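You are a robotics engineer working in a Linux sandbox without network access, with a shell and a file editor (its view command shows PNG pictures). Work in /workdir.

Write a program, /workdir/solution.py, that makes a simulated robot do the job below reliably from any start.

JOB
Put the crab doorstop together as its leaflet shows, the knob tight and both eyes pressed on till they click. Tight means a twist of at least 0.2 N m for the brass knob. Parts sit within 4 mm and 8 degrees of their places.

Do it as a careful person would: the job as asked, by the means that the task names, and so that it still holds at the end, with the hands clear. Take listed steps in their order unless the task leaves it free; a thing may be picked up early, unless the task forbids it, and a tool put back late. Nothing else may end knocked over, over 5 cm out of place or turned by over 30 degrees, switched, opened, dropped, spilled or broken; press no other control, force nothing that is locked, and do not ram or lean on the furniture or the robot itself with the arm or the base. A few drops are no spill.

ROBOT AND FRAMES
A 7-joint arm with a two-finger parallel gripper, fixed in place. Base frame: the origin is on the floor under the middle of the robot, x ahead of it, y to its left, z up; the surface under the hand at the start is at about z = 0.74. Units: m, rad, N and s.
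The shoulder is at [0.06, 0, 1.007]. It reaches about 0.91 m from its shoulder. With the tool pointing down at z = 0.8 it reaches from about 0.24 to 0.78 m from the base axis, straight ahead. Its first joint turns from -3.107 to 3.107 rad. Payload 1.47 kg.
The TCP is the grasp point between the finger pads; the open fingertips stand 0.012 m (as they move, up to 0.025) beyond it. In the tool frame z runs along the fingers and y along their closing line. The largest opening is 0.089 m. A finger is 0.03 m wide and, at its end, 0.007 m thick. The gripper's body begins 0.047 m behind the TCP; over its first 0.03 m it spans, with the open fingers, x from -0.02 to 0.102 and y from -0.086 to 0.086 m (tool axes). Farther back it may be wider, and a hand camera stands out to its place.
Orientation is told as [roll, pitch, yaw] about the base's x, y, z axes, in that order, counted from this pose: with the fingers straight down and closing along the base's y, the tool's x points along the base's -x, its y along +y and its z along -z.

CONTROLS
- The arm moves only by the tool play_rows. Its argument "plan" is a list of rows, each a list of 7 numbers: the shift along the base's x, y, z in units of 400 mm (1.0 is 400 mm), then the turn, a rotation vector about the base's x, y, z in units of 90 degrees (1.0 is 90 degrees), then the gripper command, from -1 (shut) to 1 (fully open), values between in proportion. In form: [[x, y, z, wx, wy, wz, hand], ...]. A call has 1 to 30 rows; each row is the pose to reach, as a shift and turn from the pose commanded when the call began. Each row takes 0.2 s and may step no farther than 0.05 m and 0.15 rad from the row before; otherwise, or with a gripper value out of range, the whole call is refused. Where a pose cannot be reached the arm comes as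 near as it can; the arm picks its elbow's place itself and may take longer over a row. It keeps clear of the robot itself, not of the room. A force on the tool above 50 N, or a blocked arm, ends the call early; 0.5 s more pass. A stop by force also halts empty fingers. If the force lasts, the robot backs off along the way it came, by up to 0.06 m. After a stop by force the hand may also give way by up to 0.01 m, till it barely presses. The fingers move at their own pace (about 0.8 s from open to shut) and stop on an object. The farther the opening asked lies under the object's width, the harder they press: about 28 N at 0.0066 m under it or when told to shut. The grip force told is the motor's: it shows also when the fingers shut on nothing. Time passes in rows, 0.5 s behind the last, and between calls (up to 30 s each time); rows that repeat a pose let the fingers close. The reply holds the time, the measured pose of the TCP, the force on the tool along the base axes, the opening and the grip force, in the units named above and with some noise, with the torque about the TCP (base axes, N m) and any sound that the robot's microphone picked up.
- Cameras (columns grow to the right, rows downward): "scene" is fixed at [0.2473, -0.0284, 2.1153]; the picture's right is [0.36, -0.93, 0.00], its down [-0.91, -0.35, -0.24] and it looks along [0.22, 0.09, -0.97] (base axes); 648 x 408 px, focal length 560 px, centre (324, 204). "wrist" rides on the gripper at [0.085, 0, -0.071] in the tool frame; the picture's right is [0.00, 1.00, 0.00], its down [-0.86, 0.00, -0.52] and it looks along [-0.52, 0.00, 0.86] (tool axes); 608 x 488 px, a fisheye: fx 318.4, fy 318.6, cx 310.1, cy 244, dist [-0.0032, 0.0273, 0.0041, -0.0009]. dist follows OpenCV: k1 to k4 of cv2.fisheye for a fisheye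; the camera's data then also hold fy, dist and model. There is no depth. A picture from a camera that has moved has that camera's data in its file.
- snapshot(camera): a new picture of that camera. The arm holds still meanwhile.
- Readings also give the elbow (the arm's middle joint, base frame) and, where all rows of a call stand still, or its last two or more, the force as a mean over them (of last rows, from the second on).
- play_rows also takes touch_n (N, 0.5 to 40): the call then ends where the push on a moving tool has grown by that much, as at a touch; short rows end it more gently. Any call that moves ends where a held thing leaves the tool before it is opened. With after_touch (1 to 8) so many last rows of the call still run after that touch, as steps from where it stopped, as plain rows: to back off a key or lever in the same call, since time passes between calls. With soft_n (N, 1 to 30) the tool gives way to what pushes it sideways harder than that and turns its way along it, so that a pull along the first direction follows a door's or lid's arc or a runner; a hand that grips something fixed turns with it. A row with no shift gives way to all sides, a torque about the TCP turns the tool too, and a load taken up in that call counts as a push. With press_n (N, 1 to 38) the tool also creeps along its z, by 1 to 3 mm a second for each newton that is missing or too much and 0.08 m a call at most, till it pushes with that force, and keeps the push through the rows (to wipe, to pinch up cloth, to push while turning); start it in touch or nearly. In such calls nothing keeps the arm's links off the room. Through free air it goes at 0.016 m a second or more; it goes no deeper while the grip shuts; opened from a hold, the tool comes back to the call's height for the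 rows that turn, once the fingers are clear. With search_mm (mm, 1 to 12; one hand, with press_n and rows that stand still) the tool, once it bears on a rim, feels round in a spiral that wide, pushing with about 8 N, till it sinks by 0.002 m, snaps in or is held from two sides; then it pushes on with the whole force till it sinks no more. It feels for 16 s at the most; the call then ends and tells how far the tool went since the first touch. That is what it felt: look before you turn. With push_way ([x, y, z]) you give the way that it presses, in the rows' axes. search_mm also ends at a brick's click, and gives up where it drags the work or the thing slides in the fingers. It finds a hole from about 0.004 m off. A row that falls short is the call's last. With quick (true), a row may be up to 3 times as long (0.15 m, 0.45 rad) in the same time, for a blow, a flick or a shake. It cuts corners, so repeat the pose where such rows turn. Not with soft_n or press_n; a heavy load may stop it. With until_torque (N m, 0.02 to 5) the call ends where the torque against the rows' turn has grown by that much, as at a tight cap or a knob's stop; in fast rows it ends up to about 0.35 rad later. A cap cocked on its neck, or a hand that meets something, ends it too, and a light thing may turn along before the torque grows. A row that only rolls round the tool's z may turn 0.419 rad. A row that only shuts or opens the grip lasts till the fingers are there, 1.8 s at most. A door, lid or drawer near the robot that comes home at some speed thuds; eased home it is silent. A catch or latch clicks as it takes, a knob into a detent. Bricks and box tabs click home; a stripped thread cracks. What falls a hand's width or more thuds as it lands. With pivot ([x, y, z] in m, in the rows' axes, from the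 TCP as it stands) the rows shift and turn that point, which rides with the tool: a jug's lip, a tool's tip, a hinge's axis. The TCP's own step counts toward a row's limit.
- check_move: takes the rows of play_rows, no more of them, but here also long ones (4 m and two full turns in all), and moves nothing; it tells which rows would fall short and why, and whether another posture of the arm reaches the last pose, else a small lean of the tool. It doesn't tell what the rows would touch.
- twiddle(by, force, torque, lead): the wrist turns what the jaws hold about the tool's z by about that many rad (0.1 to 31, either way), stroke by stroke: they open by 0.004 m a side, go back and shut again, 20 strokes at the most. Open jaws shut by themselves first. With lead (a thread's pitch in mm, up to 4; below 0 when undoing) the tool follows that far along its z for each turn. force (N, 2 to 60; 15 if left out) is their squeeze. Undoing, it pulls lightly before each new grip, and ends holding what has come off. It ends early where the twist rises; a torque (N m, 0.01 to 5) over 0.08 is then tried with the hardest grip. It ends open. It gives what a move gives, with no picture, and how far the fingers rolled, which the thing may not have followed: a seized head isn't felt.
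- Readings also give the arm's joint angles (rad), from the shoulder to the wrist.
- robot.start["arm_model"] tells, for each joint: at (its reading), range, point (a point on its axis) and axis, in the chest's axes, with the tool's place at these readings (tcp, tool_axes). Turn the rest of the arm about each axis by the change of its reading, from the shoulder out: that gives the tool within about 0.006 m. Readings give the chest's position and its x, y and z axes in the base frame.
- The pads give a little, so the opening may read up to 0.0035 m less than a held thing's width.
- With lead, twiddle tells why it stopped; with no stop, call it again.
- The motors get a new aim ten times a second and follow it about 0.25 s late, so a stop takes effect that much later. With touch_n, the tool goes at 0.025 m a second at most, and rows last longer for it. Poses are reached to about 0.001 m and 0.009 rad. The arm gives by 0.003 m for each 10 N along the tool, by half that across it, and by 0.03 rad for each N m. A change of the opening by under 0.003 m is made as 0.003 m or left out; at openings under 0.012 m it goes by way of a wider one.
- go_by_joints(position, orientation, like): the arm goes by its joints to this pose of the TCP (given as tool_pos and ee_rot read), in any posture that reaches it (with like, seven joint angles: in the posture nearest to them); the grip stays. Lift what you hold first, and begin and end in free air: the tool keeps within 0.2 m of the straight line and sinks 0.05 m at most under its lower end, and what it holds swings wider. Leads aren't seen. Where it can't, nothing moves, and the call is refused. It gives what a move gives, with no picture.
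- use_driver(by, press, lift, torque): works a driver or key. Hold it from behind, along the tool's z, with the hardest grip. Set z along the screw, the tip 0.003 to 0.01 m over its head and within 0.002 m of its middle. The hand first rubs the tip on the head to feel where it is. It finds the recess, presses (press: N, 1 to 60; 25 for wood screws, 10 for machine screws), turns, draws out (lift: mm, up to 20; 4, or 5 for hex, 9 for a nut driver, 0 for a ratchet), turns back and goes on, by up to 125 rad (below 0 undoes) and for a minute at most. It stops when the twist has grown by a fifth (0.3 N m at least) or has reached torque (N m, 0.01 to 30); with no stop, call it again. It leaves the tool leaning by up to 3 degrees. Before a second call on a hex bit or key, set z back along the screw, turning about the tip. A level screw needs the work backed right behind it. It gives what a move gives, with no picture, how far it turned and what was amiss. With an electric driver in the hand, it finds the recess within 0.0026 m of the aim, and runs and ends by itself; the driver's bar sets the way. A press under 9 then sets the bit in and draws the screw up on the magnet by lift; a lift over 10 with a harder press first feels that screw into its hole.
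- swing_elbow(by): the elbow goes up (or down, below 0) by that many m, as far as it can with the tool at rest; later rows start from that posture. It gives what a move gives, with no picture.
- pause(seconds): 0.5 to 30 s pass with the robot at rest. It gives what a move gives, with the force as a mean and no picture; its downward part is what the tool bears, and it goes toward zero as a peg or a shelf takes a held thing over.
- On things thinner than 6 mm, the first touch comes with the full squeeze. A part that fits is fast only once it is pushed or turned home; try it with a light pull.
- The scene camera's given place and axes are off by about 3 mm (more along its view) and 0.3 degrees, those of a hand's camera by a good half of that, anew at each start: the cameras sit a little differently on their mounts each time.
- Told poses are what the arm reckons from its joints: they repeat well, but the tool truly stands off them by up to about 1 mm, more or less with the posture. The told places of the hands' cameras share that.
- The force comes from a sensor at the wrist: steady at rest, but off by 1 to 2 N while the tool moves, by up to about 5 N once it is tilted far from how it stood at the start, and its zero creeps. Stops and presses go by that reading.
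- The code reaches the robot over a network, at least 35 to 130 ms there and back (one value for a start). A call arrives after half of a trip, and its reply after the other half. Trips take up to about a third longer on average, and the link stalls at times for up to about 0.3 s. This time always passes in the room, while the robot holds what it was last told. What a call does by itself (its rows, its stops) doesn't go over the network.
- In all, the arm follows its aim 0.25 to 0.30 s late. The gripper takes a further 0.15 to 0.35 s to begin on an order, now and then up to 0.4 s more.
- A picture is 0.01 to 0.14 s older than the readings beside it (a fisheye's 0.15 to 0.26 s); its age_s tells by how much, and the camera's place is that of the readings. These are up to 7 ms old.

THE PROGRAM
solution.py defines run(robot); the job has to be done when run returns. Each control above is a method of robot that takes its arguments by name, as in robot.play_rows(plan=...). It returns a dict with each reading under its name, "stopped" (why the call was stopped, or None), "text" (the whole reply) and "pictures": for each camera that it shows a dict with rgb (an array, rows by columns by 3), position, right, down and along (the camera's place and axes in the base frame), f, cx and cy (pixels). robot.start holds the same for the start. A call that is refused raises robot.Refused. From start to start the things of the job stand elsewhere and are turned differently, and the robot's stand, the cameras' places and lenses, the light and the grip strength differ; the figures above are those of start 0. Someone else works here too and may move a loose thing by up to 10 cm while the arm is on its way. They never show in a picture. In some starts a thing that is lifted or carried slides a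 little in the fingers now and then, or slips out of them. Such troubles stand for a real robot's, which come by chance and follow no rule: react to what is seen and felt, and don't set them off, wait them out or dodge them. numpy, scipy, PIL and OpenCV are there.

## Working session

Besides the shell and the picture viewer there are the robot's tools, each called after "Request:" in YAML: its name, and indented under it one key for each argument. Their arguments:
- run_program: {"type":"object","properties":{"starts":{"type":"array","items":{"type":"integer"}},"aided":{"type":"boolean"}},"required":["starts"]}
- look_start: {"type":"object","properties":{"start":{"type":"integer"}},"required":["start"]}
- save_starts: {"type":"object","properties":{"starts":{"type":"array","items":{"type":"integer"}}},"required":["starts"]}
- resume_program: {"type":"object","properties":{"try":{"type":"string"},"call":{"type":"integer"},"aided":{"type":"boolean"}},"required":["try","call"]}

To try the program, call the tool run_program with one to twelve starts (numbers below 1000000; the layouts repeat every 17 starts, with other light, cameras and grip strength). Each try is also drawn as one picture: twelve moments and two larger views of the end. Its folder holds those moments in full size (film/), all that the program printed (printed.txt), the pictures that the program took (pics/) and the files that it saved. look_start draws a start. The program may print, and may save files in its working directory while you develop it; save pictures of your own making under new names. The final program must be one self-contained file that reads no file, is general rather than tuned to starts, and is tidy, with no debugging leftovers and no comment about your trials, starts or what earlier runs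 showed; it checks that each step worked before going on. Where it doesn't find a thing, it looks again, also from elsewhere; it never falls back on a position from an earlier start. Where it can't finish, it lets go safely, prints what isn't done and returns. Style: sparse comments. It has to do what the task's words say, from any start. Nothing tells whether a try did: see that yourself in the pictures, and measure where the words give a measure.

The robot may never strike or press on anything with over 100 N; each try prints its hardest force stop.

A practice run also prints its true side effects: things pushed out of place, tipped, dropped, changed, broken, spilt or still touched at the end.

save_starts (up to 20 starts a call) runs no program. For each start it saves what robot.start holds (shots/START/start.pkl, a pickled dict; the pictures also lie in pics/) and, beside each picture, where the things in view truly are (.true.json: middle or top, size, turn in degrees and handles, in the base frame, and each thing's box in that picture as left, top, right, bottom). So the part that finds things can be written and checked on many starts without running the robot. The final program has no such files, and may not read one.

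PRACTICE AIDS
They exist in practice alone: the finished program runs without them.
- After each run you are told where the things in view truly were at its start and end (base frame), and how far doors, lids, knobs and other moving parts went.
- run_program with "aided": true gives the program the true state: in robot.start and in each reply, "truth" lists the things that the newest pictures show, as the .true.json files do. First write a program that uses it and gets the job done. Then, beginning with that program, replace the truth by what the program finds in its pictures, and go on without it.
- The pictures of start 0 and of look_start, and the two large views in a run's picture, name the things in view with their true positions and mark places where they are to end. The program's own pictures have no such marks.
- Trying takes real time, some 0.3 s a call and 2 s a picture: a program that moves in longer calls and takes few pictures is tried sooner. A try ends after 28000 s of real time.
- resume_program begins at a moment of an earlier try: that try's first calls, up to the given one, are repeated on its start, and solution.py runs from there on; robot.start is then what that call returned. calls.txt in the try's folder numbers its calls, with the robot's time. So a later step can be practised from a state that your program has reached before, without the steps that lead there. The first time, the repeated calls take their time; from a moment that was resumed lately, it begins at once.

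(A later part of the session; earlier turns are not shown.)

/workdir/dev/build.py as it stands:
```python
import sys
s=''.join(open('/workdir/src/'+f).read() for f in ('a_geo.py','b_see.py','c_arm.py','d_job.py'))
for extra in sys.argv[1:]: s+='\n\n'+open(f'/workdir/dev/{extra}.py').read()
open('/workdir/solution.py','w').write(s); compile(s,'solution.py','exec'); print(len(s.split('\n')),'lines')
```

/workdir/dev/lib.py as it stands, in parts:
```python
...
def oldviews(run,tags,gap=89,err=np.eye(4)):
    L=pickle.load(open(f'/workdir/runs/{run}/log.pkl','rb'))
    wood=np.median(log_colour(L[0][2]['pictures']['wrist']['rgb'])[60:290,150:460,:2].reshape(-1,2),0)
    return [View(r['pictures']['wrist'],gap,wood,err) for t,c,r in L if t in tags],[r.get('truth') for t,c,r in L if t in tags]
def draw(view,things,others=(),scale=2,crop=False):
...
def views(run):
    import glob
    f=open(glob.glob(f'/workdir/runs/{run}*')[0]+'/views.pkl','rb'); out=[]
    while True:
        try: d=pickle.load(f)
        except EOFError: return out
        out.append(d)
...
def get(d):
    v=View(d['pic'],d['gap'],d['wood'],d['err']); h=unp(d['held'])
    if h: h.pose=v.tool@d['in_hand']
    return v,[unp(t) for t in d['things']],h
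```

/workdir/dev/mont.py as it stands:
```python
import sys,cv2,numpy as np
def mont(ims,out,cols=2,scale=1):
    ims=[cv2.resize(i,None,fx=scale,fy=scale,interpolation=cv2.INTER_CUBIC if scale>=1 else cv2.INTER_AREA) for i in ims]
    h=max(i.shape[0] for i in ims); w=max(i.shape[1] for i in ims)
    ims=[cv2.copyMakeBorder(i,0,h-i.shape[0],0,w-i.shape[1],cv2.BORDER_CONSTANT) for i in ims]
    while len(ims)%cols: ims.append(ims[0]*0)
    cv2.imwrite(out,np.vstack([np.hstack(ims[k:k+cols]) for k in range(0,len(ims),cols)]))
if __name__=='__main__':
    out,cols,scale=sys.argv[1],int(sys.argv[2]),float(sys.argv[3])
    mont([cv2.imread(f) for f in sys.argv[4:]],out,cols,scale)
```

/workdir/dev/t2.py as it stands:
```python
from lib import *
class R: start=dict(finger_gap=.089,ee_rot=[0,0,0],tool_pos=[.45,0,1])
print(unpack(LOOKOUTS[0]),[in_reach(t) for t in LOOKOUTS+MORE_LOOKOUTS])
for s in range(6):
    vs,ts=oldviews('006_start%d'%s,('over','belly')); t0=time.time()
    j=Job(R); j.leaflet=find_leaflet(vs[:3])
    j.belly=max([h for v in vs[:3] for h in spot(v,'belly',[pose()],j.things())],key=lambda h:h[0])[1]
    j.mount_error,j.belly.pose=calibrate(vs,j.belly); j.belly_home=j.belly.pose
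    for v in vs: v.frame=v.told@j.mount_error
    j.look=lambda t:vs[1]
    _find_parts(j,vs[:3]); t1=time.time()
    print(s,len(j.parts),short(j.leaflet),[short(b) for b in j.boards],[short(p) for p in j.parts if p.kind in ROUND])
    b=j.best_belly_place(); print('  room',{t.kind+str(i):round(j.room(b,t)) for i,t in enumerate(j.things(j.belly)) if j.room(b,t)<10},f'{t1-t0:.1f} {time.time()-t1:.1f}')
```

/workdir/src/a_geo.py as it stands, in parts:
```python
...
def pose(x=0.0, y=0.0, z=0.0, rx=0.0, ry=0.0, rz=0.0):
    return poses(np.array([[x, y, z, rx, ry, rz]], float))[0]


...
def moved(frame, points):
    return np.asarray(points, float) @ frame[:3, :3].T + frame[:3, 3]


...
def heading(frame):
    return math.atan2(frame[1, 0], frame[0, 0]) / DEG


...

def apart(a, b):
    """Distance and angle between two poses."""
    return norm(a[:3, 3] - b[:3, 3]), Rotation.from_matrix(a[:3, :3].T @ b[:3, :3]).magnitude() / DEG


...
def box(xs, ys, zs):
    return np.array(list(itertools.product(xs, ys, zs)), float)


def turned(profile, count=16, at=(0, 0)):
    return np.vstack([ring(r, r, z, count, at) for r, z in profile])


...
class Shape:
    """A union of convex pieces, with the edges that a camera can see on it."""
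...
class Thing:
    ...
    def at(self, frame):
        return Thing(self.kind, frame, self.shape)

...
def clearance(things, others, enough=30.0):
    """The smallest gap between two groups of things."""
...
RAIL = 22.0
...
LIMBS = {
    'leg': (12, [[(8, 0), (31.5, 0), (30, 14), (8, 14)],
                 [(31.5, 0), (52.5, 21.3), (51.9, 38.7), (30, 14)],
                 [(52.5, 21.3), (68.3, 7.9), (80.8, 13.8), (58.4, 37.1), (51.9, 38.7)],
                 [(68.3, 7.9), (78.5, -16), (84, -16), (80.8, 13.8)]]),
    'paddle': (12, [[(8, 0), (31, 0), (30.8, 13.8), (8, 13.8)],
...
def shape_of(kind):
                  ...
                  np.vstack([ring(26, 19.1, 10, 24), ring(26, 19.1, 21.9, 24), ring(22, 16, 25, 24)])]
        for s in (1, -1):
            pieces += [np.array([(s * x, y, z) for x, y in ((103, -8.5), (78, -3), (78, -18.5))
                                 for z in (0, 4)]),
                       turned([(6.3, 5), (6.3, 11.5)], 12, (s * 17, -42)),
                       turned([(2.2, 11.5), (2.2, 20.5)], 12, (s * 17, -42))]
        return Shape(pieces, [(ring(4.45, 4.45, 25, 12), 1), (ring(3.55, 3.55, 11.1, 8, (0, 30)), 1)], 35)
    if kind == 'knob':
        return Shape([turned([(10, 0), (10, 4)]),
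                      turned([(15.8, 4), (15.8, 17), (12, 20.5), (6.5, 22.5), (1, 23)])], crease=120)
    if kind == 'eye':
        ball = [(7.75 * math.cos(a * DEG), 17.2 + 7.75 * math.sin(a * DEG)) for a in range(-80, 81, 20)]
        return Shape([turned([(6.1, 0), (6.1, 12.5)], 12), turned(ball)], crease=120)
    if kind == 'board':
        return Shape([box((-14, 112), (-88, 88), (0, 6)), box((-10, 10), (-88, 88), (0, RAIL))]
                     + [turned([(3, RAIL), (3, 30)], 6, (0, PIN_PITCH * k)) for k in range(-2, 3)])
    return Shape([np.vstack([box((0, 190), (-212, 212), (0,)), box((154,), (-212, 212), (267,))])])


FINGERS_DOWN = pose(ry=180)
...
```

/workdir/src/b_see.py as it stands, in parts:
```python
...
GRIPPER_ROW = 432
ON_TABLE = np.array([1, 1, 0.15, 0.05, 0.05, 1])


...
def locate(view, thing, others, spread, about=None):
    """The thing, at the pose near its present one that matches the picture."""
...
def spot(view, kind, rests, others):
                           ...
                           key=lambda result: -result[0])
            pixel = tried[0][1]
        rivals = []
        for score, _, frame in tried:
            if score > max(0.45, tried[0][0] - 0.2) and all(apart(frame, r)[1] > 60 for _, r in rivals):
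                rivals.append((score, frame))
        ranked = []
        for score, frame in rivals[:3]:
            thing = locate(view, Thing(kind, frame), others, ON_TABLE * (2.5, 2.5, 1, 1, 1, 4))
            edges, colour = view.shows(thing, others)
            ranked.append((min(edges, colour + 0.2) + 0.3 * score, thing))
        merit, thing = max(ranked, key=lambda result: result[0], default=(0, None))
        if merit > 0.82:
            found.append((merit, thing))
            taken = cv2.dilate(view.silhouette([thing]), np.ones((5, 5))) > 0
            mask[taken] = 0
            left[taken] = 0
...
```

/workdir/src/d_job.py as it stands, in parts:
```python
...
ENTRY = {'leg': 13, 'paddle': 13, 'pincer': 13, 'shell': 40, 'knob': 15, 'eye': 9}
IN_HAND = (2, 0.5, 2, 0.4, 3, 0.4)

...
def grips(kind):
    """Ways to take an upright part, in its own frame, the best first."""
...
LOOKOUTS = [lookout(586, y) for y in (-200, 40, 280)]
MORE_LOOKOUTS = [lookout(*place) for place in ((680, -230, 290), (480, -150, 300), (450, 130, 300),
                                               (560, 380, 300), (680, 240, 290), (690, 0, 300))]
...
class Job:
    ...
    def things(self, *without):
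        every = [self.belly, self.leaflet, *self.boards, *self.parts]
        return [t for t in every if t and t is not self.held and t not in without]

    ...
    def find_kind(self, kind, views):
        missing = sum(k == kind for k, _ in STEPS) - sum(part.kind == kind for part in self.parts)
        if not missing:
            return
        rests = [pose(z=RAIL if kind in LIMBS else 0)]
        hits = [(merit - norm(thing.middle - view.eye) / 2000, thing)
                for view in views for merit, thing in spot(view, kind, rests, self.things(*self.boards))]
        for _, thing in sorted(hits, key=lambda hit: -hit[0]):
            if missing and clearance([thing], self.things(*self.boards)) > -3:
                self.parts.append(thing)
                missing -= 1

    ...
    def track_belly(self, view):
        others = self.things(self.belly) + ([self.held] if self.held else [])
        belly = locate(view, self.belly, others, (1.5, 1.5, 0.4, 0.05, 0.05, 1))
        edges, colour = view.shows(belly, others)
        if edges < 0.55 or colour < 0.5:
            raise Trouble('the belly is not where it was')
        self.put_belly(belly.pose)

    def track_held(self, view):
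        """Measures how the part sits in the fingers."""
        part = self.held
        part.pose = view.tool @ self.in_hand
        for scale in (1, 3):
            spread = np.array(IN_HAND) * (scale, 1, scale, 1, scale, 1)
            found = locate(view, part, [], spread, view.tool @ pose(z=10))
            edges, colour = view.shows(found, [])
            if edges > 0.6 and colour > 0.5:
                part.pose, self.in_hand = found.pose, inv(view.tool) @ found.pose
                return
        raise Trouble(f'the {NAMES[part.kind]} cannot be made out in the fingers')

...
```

```bash
cd /workdir && python - <<'EOF'
s=open('src/b_see.py').read()
s=s.replace("ON_TABLE = np.array([1, 1, 0.15, 0.05, 0.05, 1])\n","")
s=s.replace("ON_TABLE * (2.5, 2.5, 1, 1, 1, 4)","(2.5, 2.5, 0.01, 0.01, 0.01, 4)")
open('src/b_see.py','w').write(s)
s=open('src/a_geo.py').read()
s=s.replace('''def apart(a, b):''','''def levelled(frame):
    return pose(*frame[:2, 3], rz=heading(frame))


def apart(a, b):''')
open('src/a_geo.py','w').write(s)
s=open('src/d_job.py').read()
s=s.replace("locate(view, self.belly, others, (1.5, 1.5, 0.4, 0.05, 0.05, 1))","locate(view, self.belly.at(levelled(self.belly.pose)), others, (1.5, 1.5, 0.4, 0.01, 0.01, 1))")
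s=s.replace("(450, 130, 300)","(480, 130, 300)").replace("(480, -150, 300)","(480, -120, 300)")
open('src/d_job.py','w').write(s)
EOF
cd dev && sed -i 's/^from lib import \*/exec(open("lib.py").read())/' t2.py && python t2.py
```

```text
[ 549.47 -200.    230.46    0.    -31.2   180.  ] [np.True_, np.True_, np.True_, np.True_, np.True_, np.True_, np.True_, np.True_, np.True_]
mount error [ 0.66 -1.8  -3.21 -0.06 -0.14  0.17] belly [719.52  39.94  -0.    -0.     0.   -90.1 ]
0 14 leaflet[813.8,27.8,0.0,0.0,0.0,4.0] ['board[614.1,357.7,0.0,-0.0,-0.0,-162.8]', 'board[632.2,-194.5,0.0,-0.0,-0.0,-155.1]'] ['knob[731.0,-177.4,-0.0,0.0,-0.0,0.0]', 'eye[769.9,-274.7,-0.0,0.0,0.0,0.0]', 'eye[725.3,-298.1,0.0,0.0,0.0,-0.0]']
best_belly_place
-> [699.5,39.9,-0.0,-0.0,0.0,-90.1]
  room {'leaflet0': 5, 'shell13': 7} 5.6 1.6
mount error [ 0.89 -0.19  1.79 -0.12 -0.11  0.05] belly [719.76  40.17   0.    -0.    -0.   -90.03]
1 14 leaflet[821.0,0.4,0.0,0.0,0.0,-0.5] ['board[528.5,267.0,0.0,-0.0,-0.0,-150.9]', 'board[574.7,-227.6,0.0,0.0,0.0,176.2]'] ['knob[776.5,-82.4,-0.0,-0.0,0.0,-0.6]', 'eye[699.2,-308.6,0.0,0.0,0.0,-0.1]', 'eye[699.1,-308.4,0.0,0.0,0.0,-0.3]']
best_belly_place
-> [689.8,30.2,0.0,-0.0,-0.0,-90.0]
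  room {'knob14': 7} 5.1 4.6
mount error [-1.47  0.75  1.18 -0.08  0.12  0.09] belly [719.57  38.52   0.    -0.    -0.   -90.19]
2 14 leaflet[850.7,36.9,0.0,0.0,0.0,0.0] ['board[643.3,340.5,0.0,0.0,0.0,171.8]', 'board[521.8,-97.8,0.0,-0.0,-0.0,-173.4]'] ['knob[682.2,-228.4,0.0,-0.0,0.0,0.2]', 'eye[609.2,-272.6,0.0,0.0,-0.0,0.0]', 'eye[823.7,-283.3,0.0,0.0,0.0,0.3]']
best_belly_place
-> [719.6,38.5,0.0,-0.0,-0.0,-90.2]
  room {} 6.2 0.1
mount error [ 0.64 -0.68  0.63 -0.21  0.14  0.09] belly [720.03  39.78   0.     0.     0.   -90.09]
3 14 leaflet[817.5,-12.4,0.0,0.0,0.0,-4.0] ['board[587.3,204.6,0.0,-0.0,-0.0,-156.4]', 'board[659.2,-198.1,0.0,0.0,0.0,157.8]'] ['knob[756.5,-196.6,-0.0,0.0,-0.0,-0.1]', 'eye[810.2,-273.2,0.0,0.0,-0.0,-0.1]', 'eye[764.0,-142.5,-0.0,-0.0,-0.0,-0.1]']
best_belly_place
-> [705.0,44.8,0.0,0.0,0.0,-90.1]
  room {'leaflet0': 7, 'board1': -1, 'board2': 7, 'pincer11': 8} 6.6 10.3
mount error [-0.69  0.1  -3.08 -0.17 -0.12  0.  ] belly [719.68  40.14  -0.    -0.    -0.   -90.04]
4 14 leaflet[808.8,-24.5,0.0,0.0,0.0,3.0] ['board[540.7,-189.9,0.0,-0.0,-0.0,-167.8]', 'board[529.0,160.2,0.0,0.0,0.0,153.9]'] ['knob[651.9,-146.6,-0.0,0.0,-0.0,0.3]', 'eye[797.3,-261.3,-0.0,-0.0,-0.0,-0.1]', 'eye[797.8,-261.0,0.0,-0.0,-0.0,-0.2]']
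best_belly_place
-> [689.7,25.1,-0.0,-0.0,-0.0,-90.0]
  room {'leaflet0': 9, 'shell13': 7} 6.5 5.3
mount error [ 0.3  -0.97  0.89 -0.13 -0.11 -0.05] belly [720.35  40.17   0.    -0.    -0.   -90.07]
5 14 leaflet[850.5,39.6,0.0,0.0,0.0,0.0] ['board[590.7,246.9,0.0,-0.0,-0.0,-151.1]', 'board[596.9,-225.2,0.0,0.0,0.0,145.0]'] ['knob[795.7,-93.8,0.0,0.0,0.0,0.6]', 'eye[713.2,-284.6,-0.0,-0.0,-0.0,-0.0]', 'eye[699.3,-168.2,-0.0,0.0,-0.0,-0.1]']
best_belly_place
-> [695.4,15.2,0.0,-0.0,-0.0,-90.1]
  room {'shell13': 6} 7.4 7.2
```

```bash
cd /workdir && python - <<'EOF'
s=open('src/d_job.py').read()
s=s.replace("""            if missing and clearance([thing], self.things(*self.boards)) > -3:
""","""            twin = any(norm(thing.middle - part.middle) < 10 for part in self.parts)
            if missing and not twin and clearance([thing], self.things(*self.boards)) > -3:
""")
open('src/d_job.py','w').write(s)
EOF
python dev/build.py dev; cd dev; cat > g.py <<'EOF'
exec(open("lib.py").read())
err=pose(0.89,-0.19,1.79,-0.12,-0.11,0.05)
vs,_=oldviews('007_start1',('held_swimming paddle','over','pre_swimming paddle'),14,err)
b=Thing('board',pose(574.7,-227.6,rz=176.2))
mont([draw(vs[2],[b],scale=3,crop=True),draw(vs[3],[b],scale=4,crop=True)],'../v/a.png',2,1)
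o=[]
for tag,kind,w in (('walking leg','leg',12),('pincer','pincer',14),('swimming paddle','paddle',12),('brass knob','knob',31),('crab eye','eye',15.5)):
    v=oldviews('007_start1',('held_'+tag,),w,err)[0][0]
    g=grips(kind)[0].pose if kind in LIMBS else pose(z=27)@FINGERS_DOWN if kind=='eye' else pose(4,0,27)@FINGERS_DOWN@pose(ry=15)
    t=locate(v,Thing(kind,v.tool@inv(g)),[],IN_HAND,v.tool@pose(z=10)); o.append(draw(v,[t],scale=5,crop=True))
mont(o,'../v/b.png',5,1)
EOF
python g.py
```

```text
1156 lines
v <module> leg[578.4,-158.6,93.4,2.5,-0.3,175.7] d [-0.13  0.1   1.13  0.05 -1.89  0.19] shows [1.   0.89] 30
v <module> pincer[577.2,-193.0,93.7,3.0,-0.2,176.1] d [ 1.14  0.03  0.2  -0.12 -2.28 -0.08] shows [0.88 0.94] 34
v <module> paddle[569.6,-297.2,94.8,1.0,-0.3,175.9] d [ 0.83  0.07  0.11 -0.   -0.64 -0.07] shows [0.83 0.65] 35
v <module> knob[780.3,-82.3,92.1,-5.2,-0.4,-179.9] d [ 0.93  0.09  0.75 -0.06 -3.17 -0.03] shows [1.   0.73] 16
v <module> eye[701.7,-309.0,94.3,-3.2,0.3,179.9] d [ 1.89  0.1  -1.37  0.14  2.04 -0.  ] shows [0.96 1.  ] 26
```

View /workdir/v/a.png

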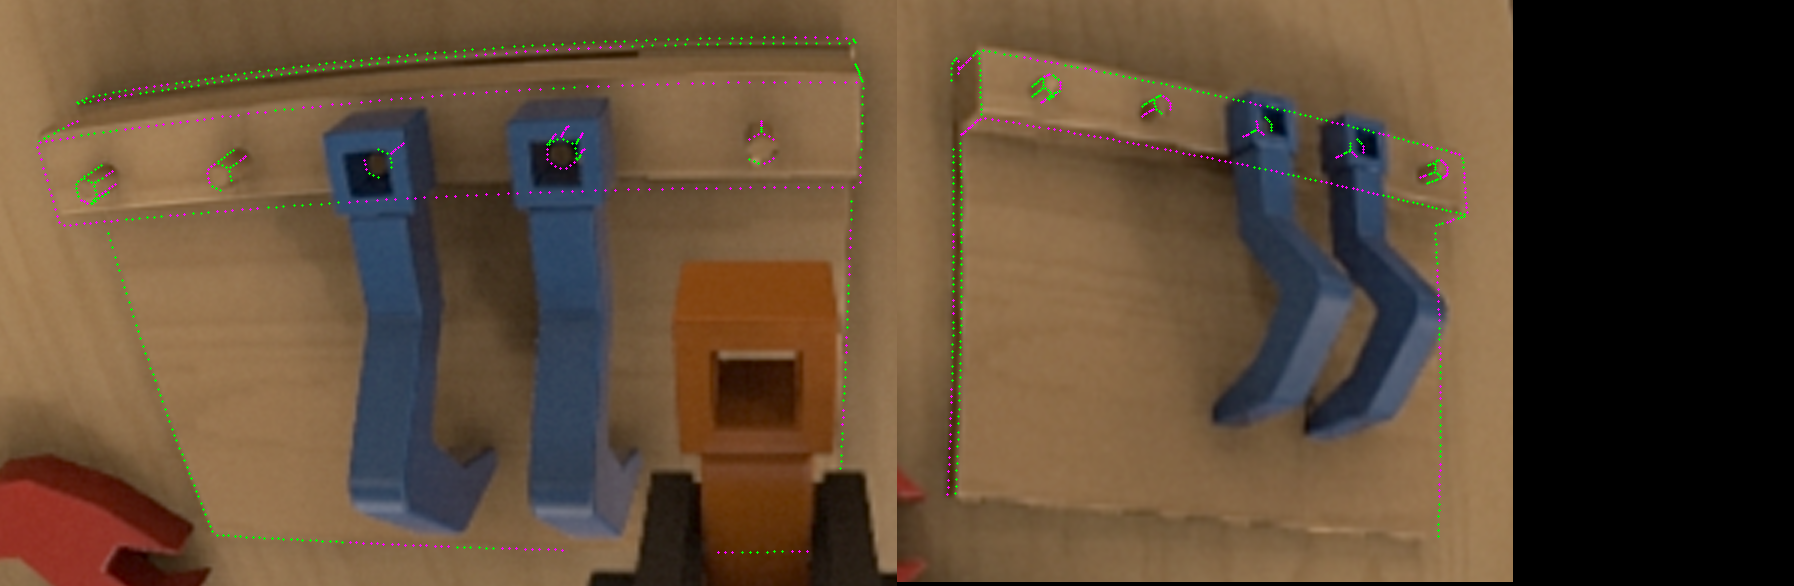

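View /workdir/v/b.png

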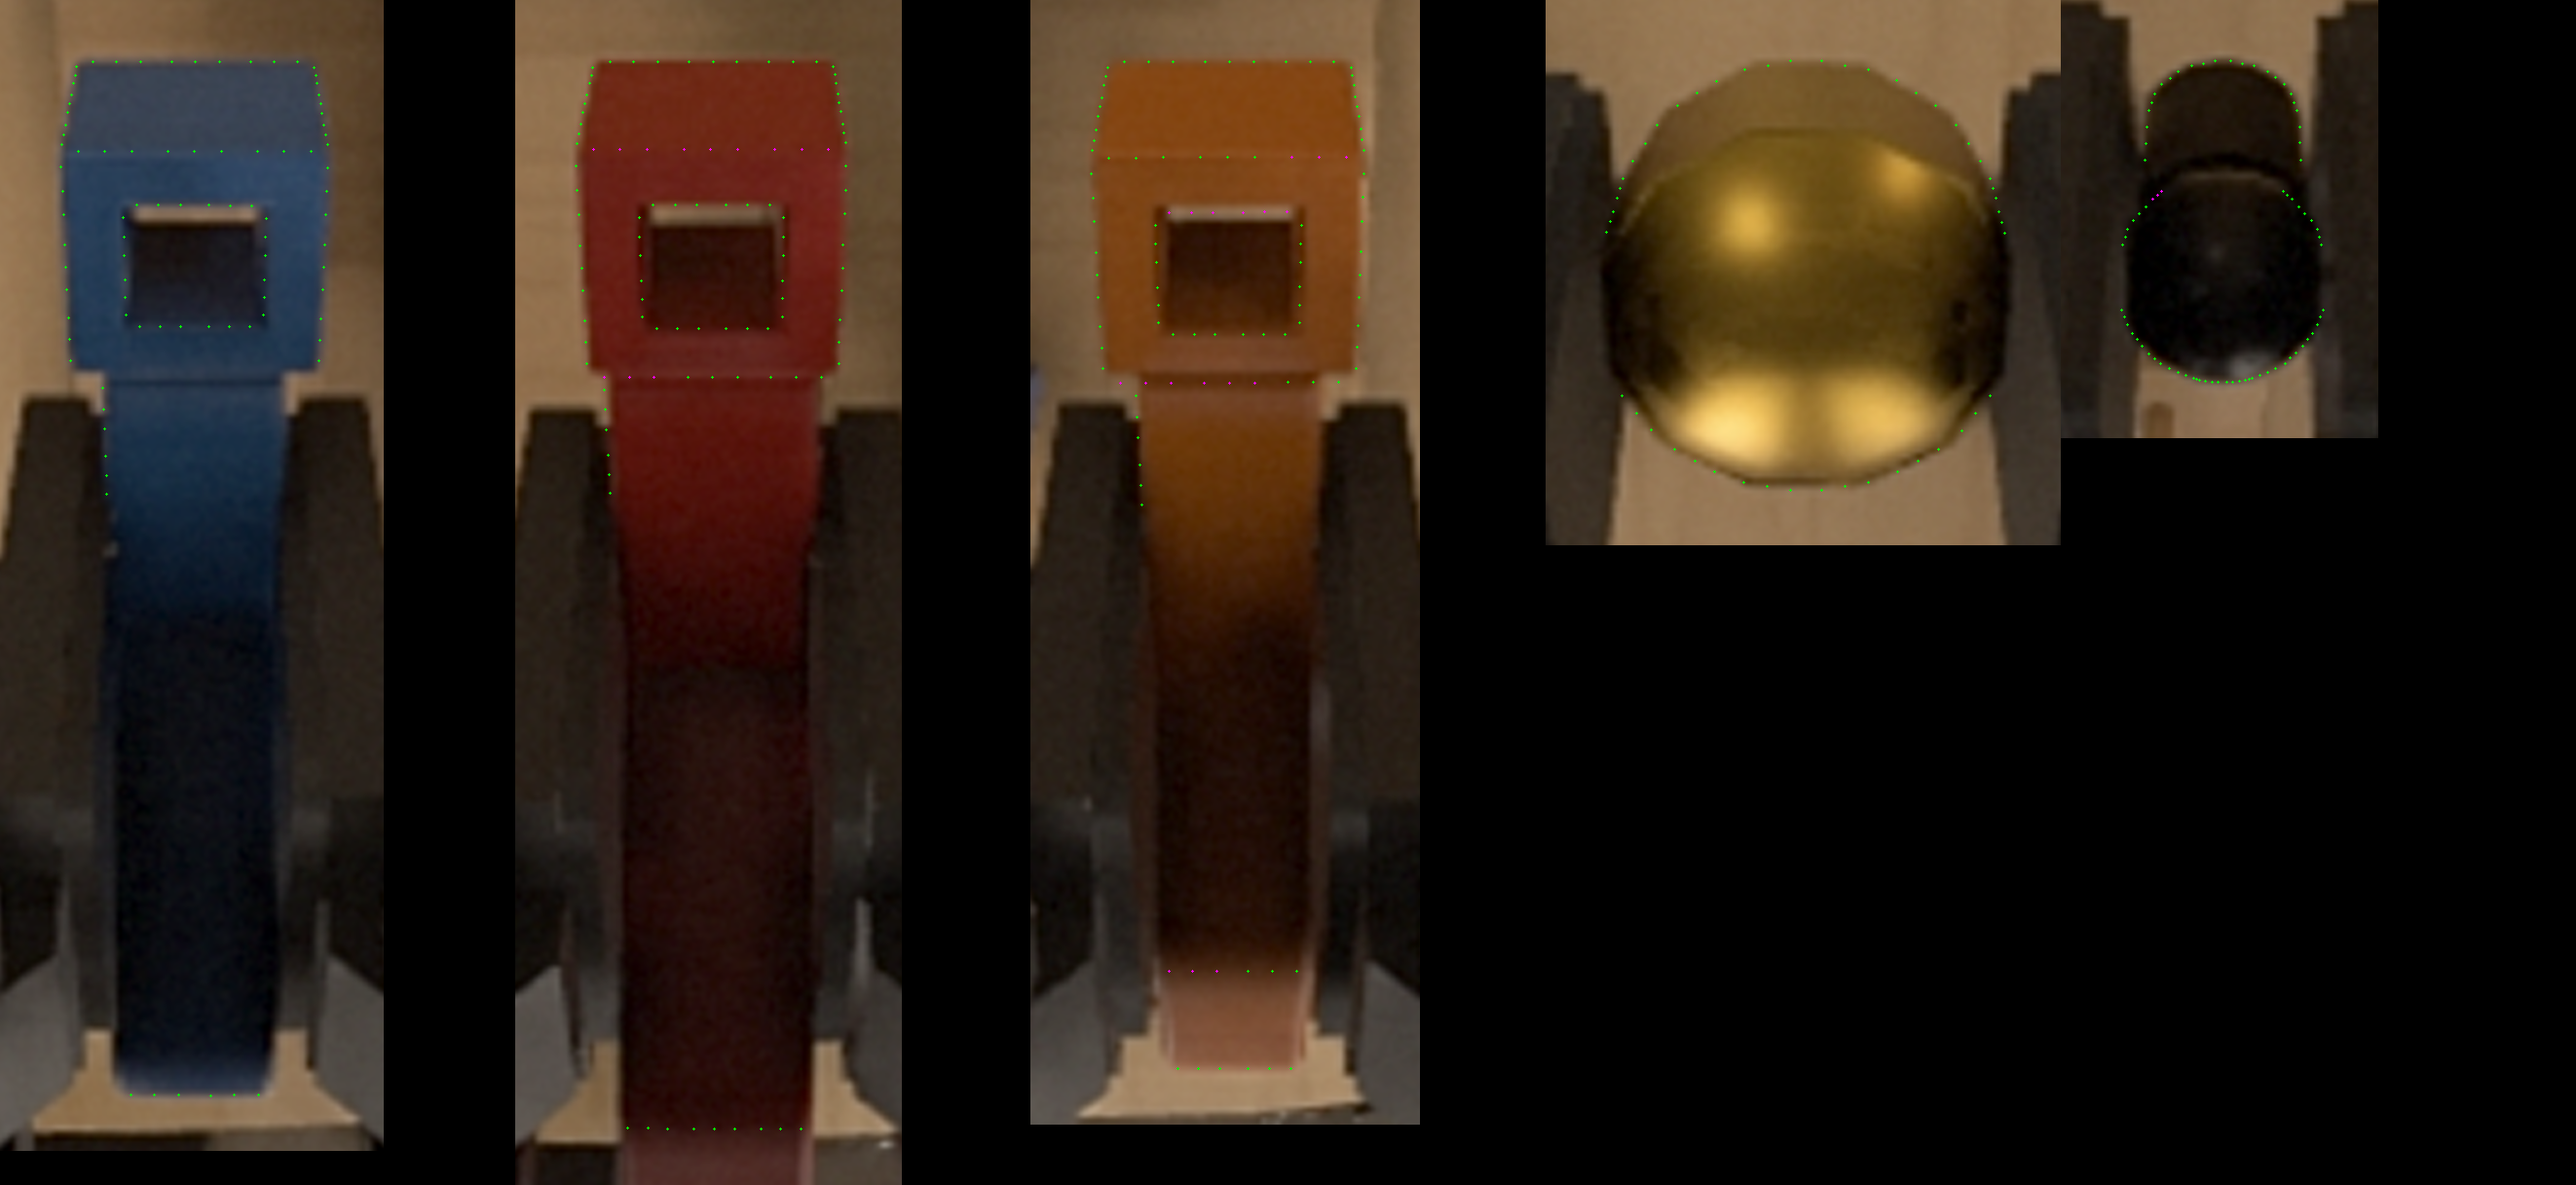

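```bash
cd /workdir && python - <<'EOF'
s=open('src/a_geo.py').read()
s=s.replace("box((-14, 112), (-88, 88), (0, 6)), box((-10, 10), (-88, 88), (0, RAIL))","box((-12, 112), (-88, 88), (0, 6)), box((-12, 9), (-88, 88), (0, RAIL))").replace("turned([(3, RAIL), (3, 30)], 6,","turned([(2.5, RAIL), (2.5, 30)], 8,")
s=s.replace("""        return Shape([turned([(10, 0), (10, 4)]),
                      turned([(15.8, 4), (15.8, 17), (12, 20.5), (6.5, 22.5), (1, 23)])], crease=120)""",
"""        return Shape([turned([(10, 0), (10, 4)], 12),
                      moved(pose(rz=15), turned([(16, 4), (16, 17), (12, 20.5), (6.5, 22.5), (1, 23)], 12))], crease=120)""")
open('src/a_geo.py','w').write(s)
s=open('src/d_job.py').read()
s=s.replace("IN_HAND = (2, 0.5, 2, 0.4, 3, 0.4)","IN_HAND = [(1, 0.5, 0.5, 0.2, 0.2, 0.4), (5, 0.5, 5, 0.4, 8, 0.4)]")
s=s.replace("""        for scale in (1, 3):
            spread = np.array(IN_HAND) * (scale, 1, scale, 1, scale, 1)
""","""        for spread in IN_HAND:
""")
open('src/d_job.py','w').write(s)
EOF
python dev/build.py dev
```

```text
1155 lines
```

Request:
run_program:
  starts: [2]

```text
start 2: the program ran to its end; ended at 378 s after 239 calls; force stops 0; side effects: none; picture: runs/008_start2/film.png
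truly, at the start (base frame, m): walking leg middle [0.614, 0.416, 0.775], turned 172.0 degrees; swimming paddle middle [0.611, 0.382, 0.769], turned 172.0 degrees; walking leg middle [0.605, 0.347, 0.775], turned 172.0 degrees; pincer middle [0.591, 0.314, 0.778], turned 172.0 degrees; walking leg middle [0.595, 0.278, 0.775], turned 172.0 degrees; walking leg middle [0.476, -0.032, 0.775], turned -173.0 degrees; pincer middle [0.471, -0.068, 0.778], turned -173.0 degrees; walking leg middle [0.484, -0.102, 0.775], turned -173.0 degrees; walking leg middle [0.488, -0.137, 0.775], turned -173.0 degrees; swimming paddle middle [0.494, -0.171, 0.769], turned -173.0 degrees; carapace middle [0.764, 0.33, 0.752], turned -92.0 degrees; brass knob middle [0.683, -0.228, 0.751], turned -78.0 degrees; crab eye middle [0.825, -0.282, 0.752], turned -118.0 degrees; crab eye middle [0.61, -0.272, 0.752], turned -55.0 degrees; peg board middle [0.474, -0.103, 0.755], turned -83.0 degrees; crab belly middle [0.72, 0.04, 0.775], turned -90.0 degrees
truly, at the end (base frame, m): walking leg middle [0.764, 0.131, 0.769], turned 62.0 degrees; swimming paddle middle [0.792, 0.091, 0.763], turned 30.0 degrees; walking leg middle [0.723, 0.145, 0.769], turned 88.0 degrees; pincer middle [0.637, 0.096, 0.772], turned 152.0 degrees; walking leg middle [0.681, 0.134, 0.769], turned 115.0 degrees; walking leg middle [0.681, -0.054, 0.769], turned -115.0 degrees; pincer middle [0.638, -0.017, 0.772], turned -152.0 degrees; walking leg middle [0.723, -0.066, 0.769], turned -87.0 degrees; walking leg middle [0.763, -0.052, 0.769], turned -63.0 degrees; swimming paddle middle [0.792, -0.012, 0.763], turned -31.0 degrees; carapace middle [0.721, 0.039, 0.783], turned -90.0 degrees; brass knob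 middle [0.683, -0.228, 0.751], turned -78.0 degrees; crab eye middle [0.825, -0.282, 0.752], turned -118.0 degrees; crab eye middle [0.61, -0.272, 0.752], turned -55.0 degrees; crab belly middle [0.72, 0.04, 0.775], turned -90.0 degrees; crab leaflet middle [0.944, 0.04, 0.873], turned -90.0 degrees
```

```bash
cd /workdir
cut -c1-190 runs/008_start2/trace.txt | grep -v "'touch_n': 6" | sed -n '4,24p;62,200p'
```

```text
[ 19    33] mount leg [59.0,-23.0,16.0,0.0,0.0,-25.0]
[ 19    33]  best_belly_place
[ 19    33]   -> [719.6,38.5,0.0,-0.0,-0.0,-90.2]
[ 19    33]  pick leg[513.3,-29.0,22.0,-0.0,0.0,-172.7] grip(w12,lean0,yaw0)
[ 22    43]   v6 pick leg[513.9,-28.8,21.9,-0.0,0.0,-173.8] d [-0.67 -0.09 -0.07 -0.   -0.   -1.07] shows [1.   0.91] 23
[ 27    51]  lower [59.0,-23.0,16.0,0.0,0.0,-25.0]
[ 30    55]   v7 track_held leg[697.1,-21.6,43.8,0.2,0.1,-115.1] d [-0.39  0.11  1.12 -0.03  0.23  0.08] shows [1.   0.78] 28
[ 30    55]   v7 track_belly belly[719.9,38.4,-0.4,-0.0,-0.0,-90.2] d [ 0.06  0.27 -0.44 -0.   -0.   -0.02] shows [0.87 0.99] 118
[ 32    60]   play_rows {'touch_n': 5} z 41.6 F [-1.3 -0.2  3.2] Tz -0.02 gap 0.012 
[ 32    60]   -> 0.65
[ 34    62]  confirm leg[696.9,-20.9,16.2,-0.2,-0.1,-115.2] [59.0,-23.0,16.0,0.0,0.0,-25.0]
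[ 36    64]   v8 confirm leg[696.6,-20.8,15.0,0.1,-0.3,-115.2] d [-0.02 -0.24 -1.17  0.18  0.11  0.01] shows [1.   0.92] 18
[ 36    64] mount leg [-59.0,-23.0,16.0,-0.0,-0.0,-155.0]
[ 36    64]  pick leg[633.4,271.4,22.0,-0.0,0.0,170.1] grip(w12,lean0,yaw0)
[ 39    69]   v9 pick leg[633.6,271.0,21.9,0.0,-0.0,171.2] d [-0.28  0.32 -0.09 -0.   -0.    1.14] shows [1.   0.88] 15
[ 44    76]  lower [-59.0,-23.0,16.0,-0.0,-0.0,-155.0]
[ 47    81]   v10 track_held leg[696.5,97.1,44.7,0.1,-0.0,114.8] d [ 0.58 -0.02  0.25  0.02 -0.27  0.03] shows [0.9  0.69] 30
[ 47    81]   v10 track_belly belly[719.4,38.0,-0.0,-0.0,-0.0,-90.2] d [ 0.35 -0.49 -0.04  0.   -0.   -0.  ] shows [0.88 0.98] 113
[ 51    87]   play_rows {'touch_n': 5} z 41.5 F [-2.1 -0.6  3.5] Tz -0.04 gap 0.012 
[ 51    87]   -> 0.21
[ 53    90]  confirm leg[697.3,97.4,16.2,0.1,0.1,114.7] [-59.0,-23.0,16.0,-0.0,-0.0,-155.0]
[125   198]    play_rows {'touch_n': 4} z 46.5 F [-0.2  0.2 -0.7] Tz 0.01 gap 0.012 
[127   201]  pick leg[557.5,421.7,21.1,0.1,-0.6,171.4] grip(w12,lean-4,yaw0)
[130   204]   v23 pick leg[563.8,421.4,21.1,0.1,-0.6,171.3] d [-6.24 -0.67 -0.02  0.    0.01 -0.07] shows [0.64 0.72] 14
[134   210]  lower [-57.0,25.0,16.0,0.0,0.0,152.0]
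[137   216]   v24 track_held leg[744.9,94.0,44.4,0.2,-0.1,62.1] d [ 1.66 -0.84  0.5  -0.02 -0.02 -0.03] shows [0.59 0.8 ] 32
[137   216]   v24 track_held leg[747.1,101.1,30.9,3.6,-5.9,61.8] d [-2.97  0.31 10.81 -0.03 -6.39  0.16] shows [1.   0.92] 23
[137   216]   v24 track_belly belly[719.4,38.4,0.3,0.0,-0.0,-90.2] d [ 0.3  -0.52  0.34  0.    0.   -0.05] shows [0.9  0.58] 105
[140   222]   play_rows {'touch_n': 5} z 53.1 F [-0.9  0.   0.5] Tz -0.02 gap 0.012 
[140   222]   -> -0.07
[142   225]  confirm leg[745.2,95.3,16.3,-0.0,0.0,61.9] [-57.0,25.0,16.0,0.0,0.0,152.0]
[144   226]   v25 confirm leg[744.9,95.6,15.4,0.2,-0.7,61.6] d [ 0.11  0.39 -0.9  -0.18 -0.72 -0.31] shows [1.   0.98] 16
[144   226] mount paddle [33.0,40.0,16.0,0.0,0.0,60.0]
[144   226]  pick paddle[529.7,-167.1,22.0,-0.0,0.0,-173.7] grip(w12,lean-7,yaw0)
[147   233]   v26 pick paddle[530.2,-168.1,22.0,-0.0,0.0,-173.2] d [-0.39  1.11 -0.03 -0.   -0.01  0.56] shows [0.91 0.85] 22
[151   239]  lower [33.0,40.0,16.0,0.0,0.0,60.0]
[155   247]   v27 track_held paddle[759.8,5.5,44.4,0.0,-0.2,-30.9] d [-0.15  0.25  0.77  0.05 -0.11  0.22] shows [0.91 0.87] 34
[155   247]   v27 track_belly belly[719.6,38.9,-0.1,-0.0,-0.0,-90.1] d [-0.45  0.12 -0.14 -0.   -0.    0.08] shows [0.89 0.82] 118
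[159   254]   play_rows {'touch_n': 5} z 42.3 F [-0.5 -0.1  2.3] Tz 0.02 gap 0.012 
[159   254]   -> -0.54
[161   256]  confirm paddle[759.7,5.7,15.3,0.1,0.2,-30.4] [33.0,40.0,16.0,0.0,0.0,60.0]
[163   258]   v28 confirm paddle[760.3,5.3,14.2,-0.1,-1.9,-31.1] d [ 0.78 -0.05 -1.12  0.33 -2.06 -0.74] shows [0.95 0.91] 21
[163   258] mount paddle [-33.0,40.0,16.0,0.0,0.0,120.0]
[163   258]  pick paddle[648.2,375.2,22.0,-0.0,-0.0,170.6] grip(w12,lean-7,yaw0)
[167   266]   v29 pick paddle[648.2,375.0,21.8,-0.0,0.0,170.2] d [-0.08  0.11 -0.18 -0.    0.   -0.36] shows [0.91 0.78] 22
[172   273]  lower [-33.0,40.0,16.0,0.0,0.0,120.0]
[176   281]   v30 track_held paddle[758.6,72.2,44.5,-0.2,-0.1,29.4] d [0.37 0.24 0.44 0.03 0.08 0.25] shows [0.83 0.59] 35
[176   281]   v30 track_belly belly[719.2,38.6,0.2,0.0,0.0,-90.2] d [ 0.26 -0.35  0.18  0.    0.   -0.07] shows [0.84 0.54] 106
[178   285]   play_rows {'touch_n': 5} z 42.5 F [0.  0.3 1.5] Tz 0.0 gap 0.012 
[178   285]   -> -0.10
[180   288]  confirm paddle[759.4,71.2,16.1,-0.1,0.1,29.9] [-33.0,40.0,16.0,0.0,0.0,120.0]
[182   289]   v31 confirm paddle[759.7,71.6,15.8,0.4,-1.3,29.7] d [ 0.44  0.29 -0.23  0.13 -1.47 -0.16] shows [1.   0.46] 23
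[182   289] mount pincer [34.0,-40.0,16.0,0.0,0.0,-62.0]
[182   289]  pick pincer[517.6,-62.9,22.0,-0.0,0.0,-173.0] grip(w14,lean0,yaw0)
[186   297]   v32 pick pincer[517.9,-63.5,21.9,-0.0,0.0,-173.6] d [-0.28  0.6  -0.15 -0.02 -0.01 -0.57] shows [0.87 0.96] 39
[191   304]  lower [34.0,-40.0,16.0,0.0,0.0,-62.0]
[194   308]   v33 track_held pincer[678.3,4.9,44.1,0.2,0.0,-152.0] d [ 0.05  0.15  1.23  0.01 -0.03  0.03] shows [0.82 0.86] 33
[194   308]   v33 track_belly belly[719.9,38.3,0.1,-0.0,-0.0,-90.2] d [ 0.28  0.68  0.11  0.   -0.    0.02] shows [0.89 0.8 ] 79
[198   315]   play_rows {'touch_n': 5} z 40.5 F [-1.1  0.   0.4] Tz 0.02 gap 0.014 
[198   315]   -> -1.21
[200   317]  confirm pincer[679.9,4.3,14.9,-0.3,-0.0,-152.0] [34.0,-40.0,16.0,0.0,0.0,-62.0]
[202   319]   v34 confirm pincer[679.2,4.3,14.3,1.0,1.1,-152.1] d [ 0.64 -0.29 -0.57 -0.58  1.09 -0.1 ] shows [0.89 0.92] 36
[202   319] mount pincer [-34.0,-40.0,16.0,-0.0,-0.0,-118.0]
[202   319]  pick pincer[639.1,306.0,22.0,0.0,-0.0,170.8] grip(w14,lean0,yaw0)
[205   324]   v35 pick pincer[638.8,305.8,21.9,0.0,-0.0,171.1] d [ 0.29  0.29 -0.11 -0.   -0.    0.29] shows [0.78 0.89] 23
[210   332]  lower [-34.0,-40.0,16.0,-0.0,-0.0,-118.0]
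[213   337]   v36 track_held pincer[679.5,71.5,44.2,0.3,0.1,151.8] d [ 0.29  0.28  0.86  0.01 -0.11 -0.15] shows [0.85 0.74] 33
[213   337]   v36 track_belly belly[719.6,37.9,0.1,-0.0,0.0,-90.2] d [ 0.41 -0.31  0.14 -0.    0.   -0.07] shows [0.97 0.76] 68
[215   341]   play_rows {'touch_n': 5} z 40.9 F [-1.4  0.   1.6] Tz 0.0 gap 0.014 
[215   341]   -> -0.37
[217   344]  confirm pincer[679.8,72.1,15.8,-0.4,-0.2,151.7] [-34.0,-40.0,16.0,-0.0,-0.0,-118.0]
[219   345]   v37 confirm pincer[679.1,72.4,15.8,-0.4,-1.6,151.1] d [ 0.71  0.09  0.03 -0.97 -0.21 -0.64] shows [0.84 0.86] 38
[219   345] mount shell [0.0,0.0,30.0,0.0,0.0,0.0]
[219   345]  pick shell[764.1,328.7,0.0,-0.0,0.0,-92.6] grip(w52,lean21,yaw-90)
[222   350]   v38 pick shell[764.0,328.8,0.5,-0.0,-0.1,-92.6] d [-0.12 -0.13  0.48  0.02 -0.04  0.03] shows [0.82 0.89] 190
[227   359]  lower [0.0,0.0,30.0,0.0,0.0,0.0]
[230   363]   v39 track_held shell[719.8,38.0,85.9,0.2,-0.2,-90.1] d [ 0.38 -0.05  0.16 -0.08 -0.01  0.01] shows [0.87 0.84] 193
[234   371]   play_rows {'touch_n': 5} z 78.9 F [-0.1  0.  -4.6] Tz 0.01 gap 0.052 
[235   374]   play_rows {'touch_n': 5} z 67.7 F [ 0.   0.  -2.1] Tz 0.01 gap 0.052 
[235   374]   -> 0.32
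[237   377]  confirm shell[720.1,38.1,30.5,-0.1,-0.1,-90.7] [0.0,0.0,30.0,0.0,0.0,0.0]
[239   378]   v40 confirm shell[719.9,38.2,30.3,0.1,-0.0,-90.7] d [-0.02 -0.22 -0.15  0.04  0.16  0.04] shows [0.87 0.87] 175
[239   378] cpu 16
```

View /workdir/runs/008_start2/film.png

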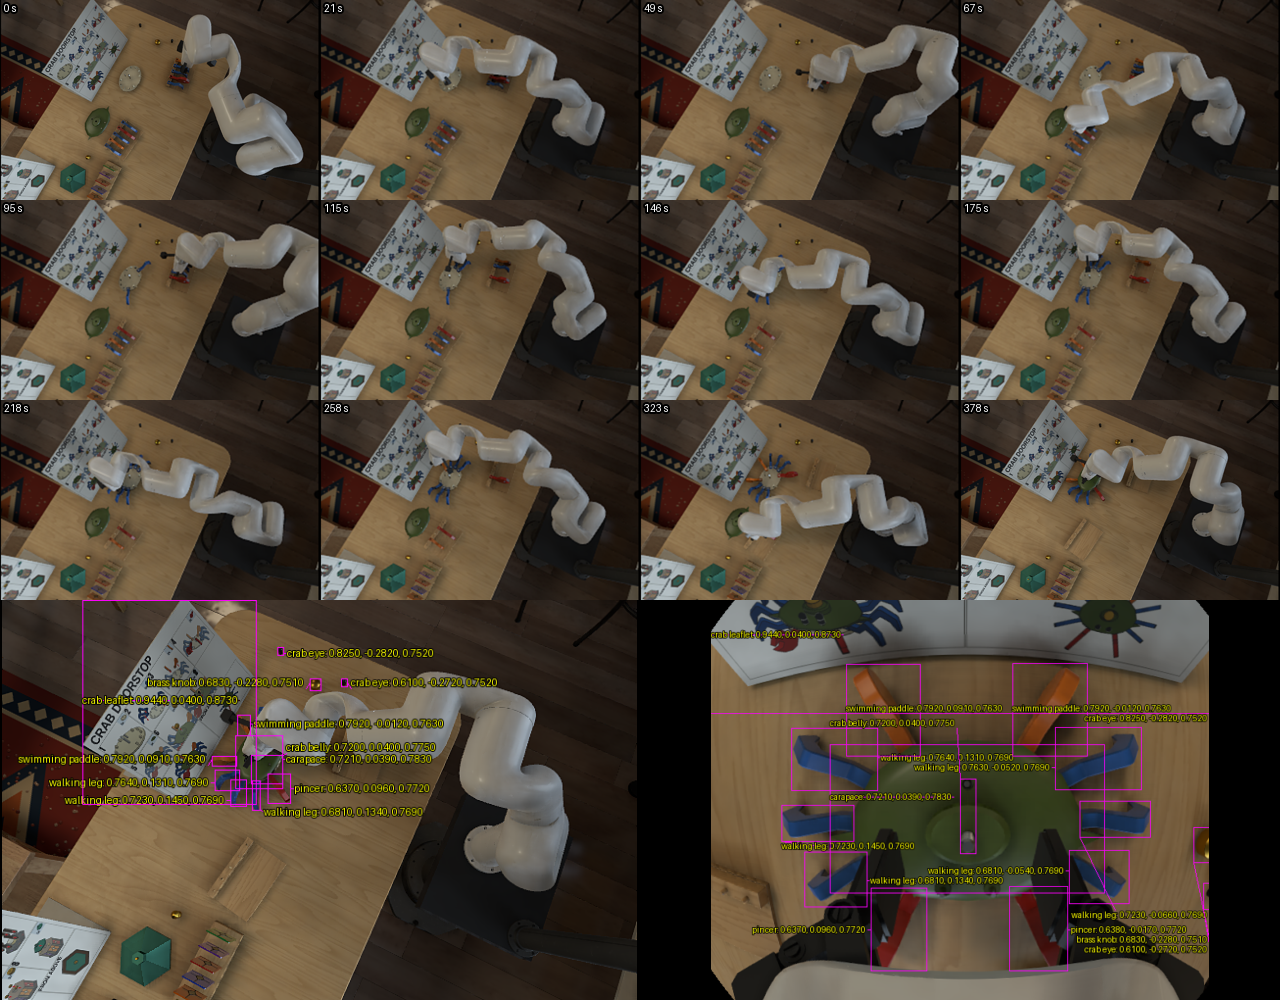

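```bash
cd /workdir && cut -c1-200 runs/008_start2/trace.txt | grep -v "'touch_n': 6" | sed -n '56,62p'; grep "track_held" runs/008_start2/trace.txt | cut -c1-150 | sed -n 3,5p; cd dev; cat > g.py <<'EOF'
exec(open("lib.py").read())
V=views('008'); o=[]
for k in (21,22,23,24):
    v,T,h=get(V[k]); o.append(draw(v,T+([h] if h else []),scale=1.5))
mont(o,'../v/a.png',2,1)
EOF
python g.py
```

```text
[112   178] mount leg [-57.0,25.0,16.0,0.0,0.0,152.0]
[112   178]  clear_away leg[653.3,409.9,22.0,0.0,-0.0,171.4] [720.0,38.7,-0.1,-0.0,-0.0,-90.1] 
[112   178]   shift leg[653.3,409.9,22.0,0.0,-0.0,171.4] [557.3,421.9,22.0,0.0,-0.0,171.4] grip(w12,lean0,yaw0)
[112   178]    pick leg[653.3,409.9,22.0,0.0,-0.0,171.4] grip(w12,lean0,yaw0)
[115   184]     v21 pick leg[652.9,409.7,21.9,0.0,-0.0,172.2] d [ 0.37  0.25 -0.05 -0.   -0.    0.81] shows [1.  0.9] 13
[123   195]    v22 track_held leg[556.5,422.3,46.1,-0.6,-0.0,171.4] d [ 0.14 -0.05  1.2  -0.03  0.16  0.17] shows [0.93 0.73] 30
[125   198]    play_rows {'touch_n': 4} z 46.5 F [-0.2  0.2 -0.7] Tz 0.01 gap 0.012 
[ 66   109]   v13 track_held leg[719.5,-27.9,44.8,-0.0,0.1,-88.2] d [ 0.73 -0.04 -0.01 -0.01 -0.19  0.22] shows [0.97 0.74] 31
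[ 85   138]   v16 track_held leg[720.6,105.3,44.4,0.4,-0.1,87.7] d [ 0.46  0.16  0.38 -0.01 -0.15  0.34] shows [0.9  0.75] 29
[104   167]   v19 track_held leg[744.2,-18.7,45.1,0.1,-0.5,-62.4] d [ 0.67  0.19 -0.32  0.01 -0.32  0.24] shows [0.88 0.68] 26
```

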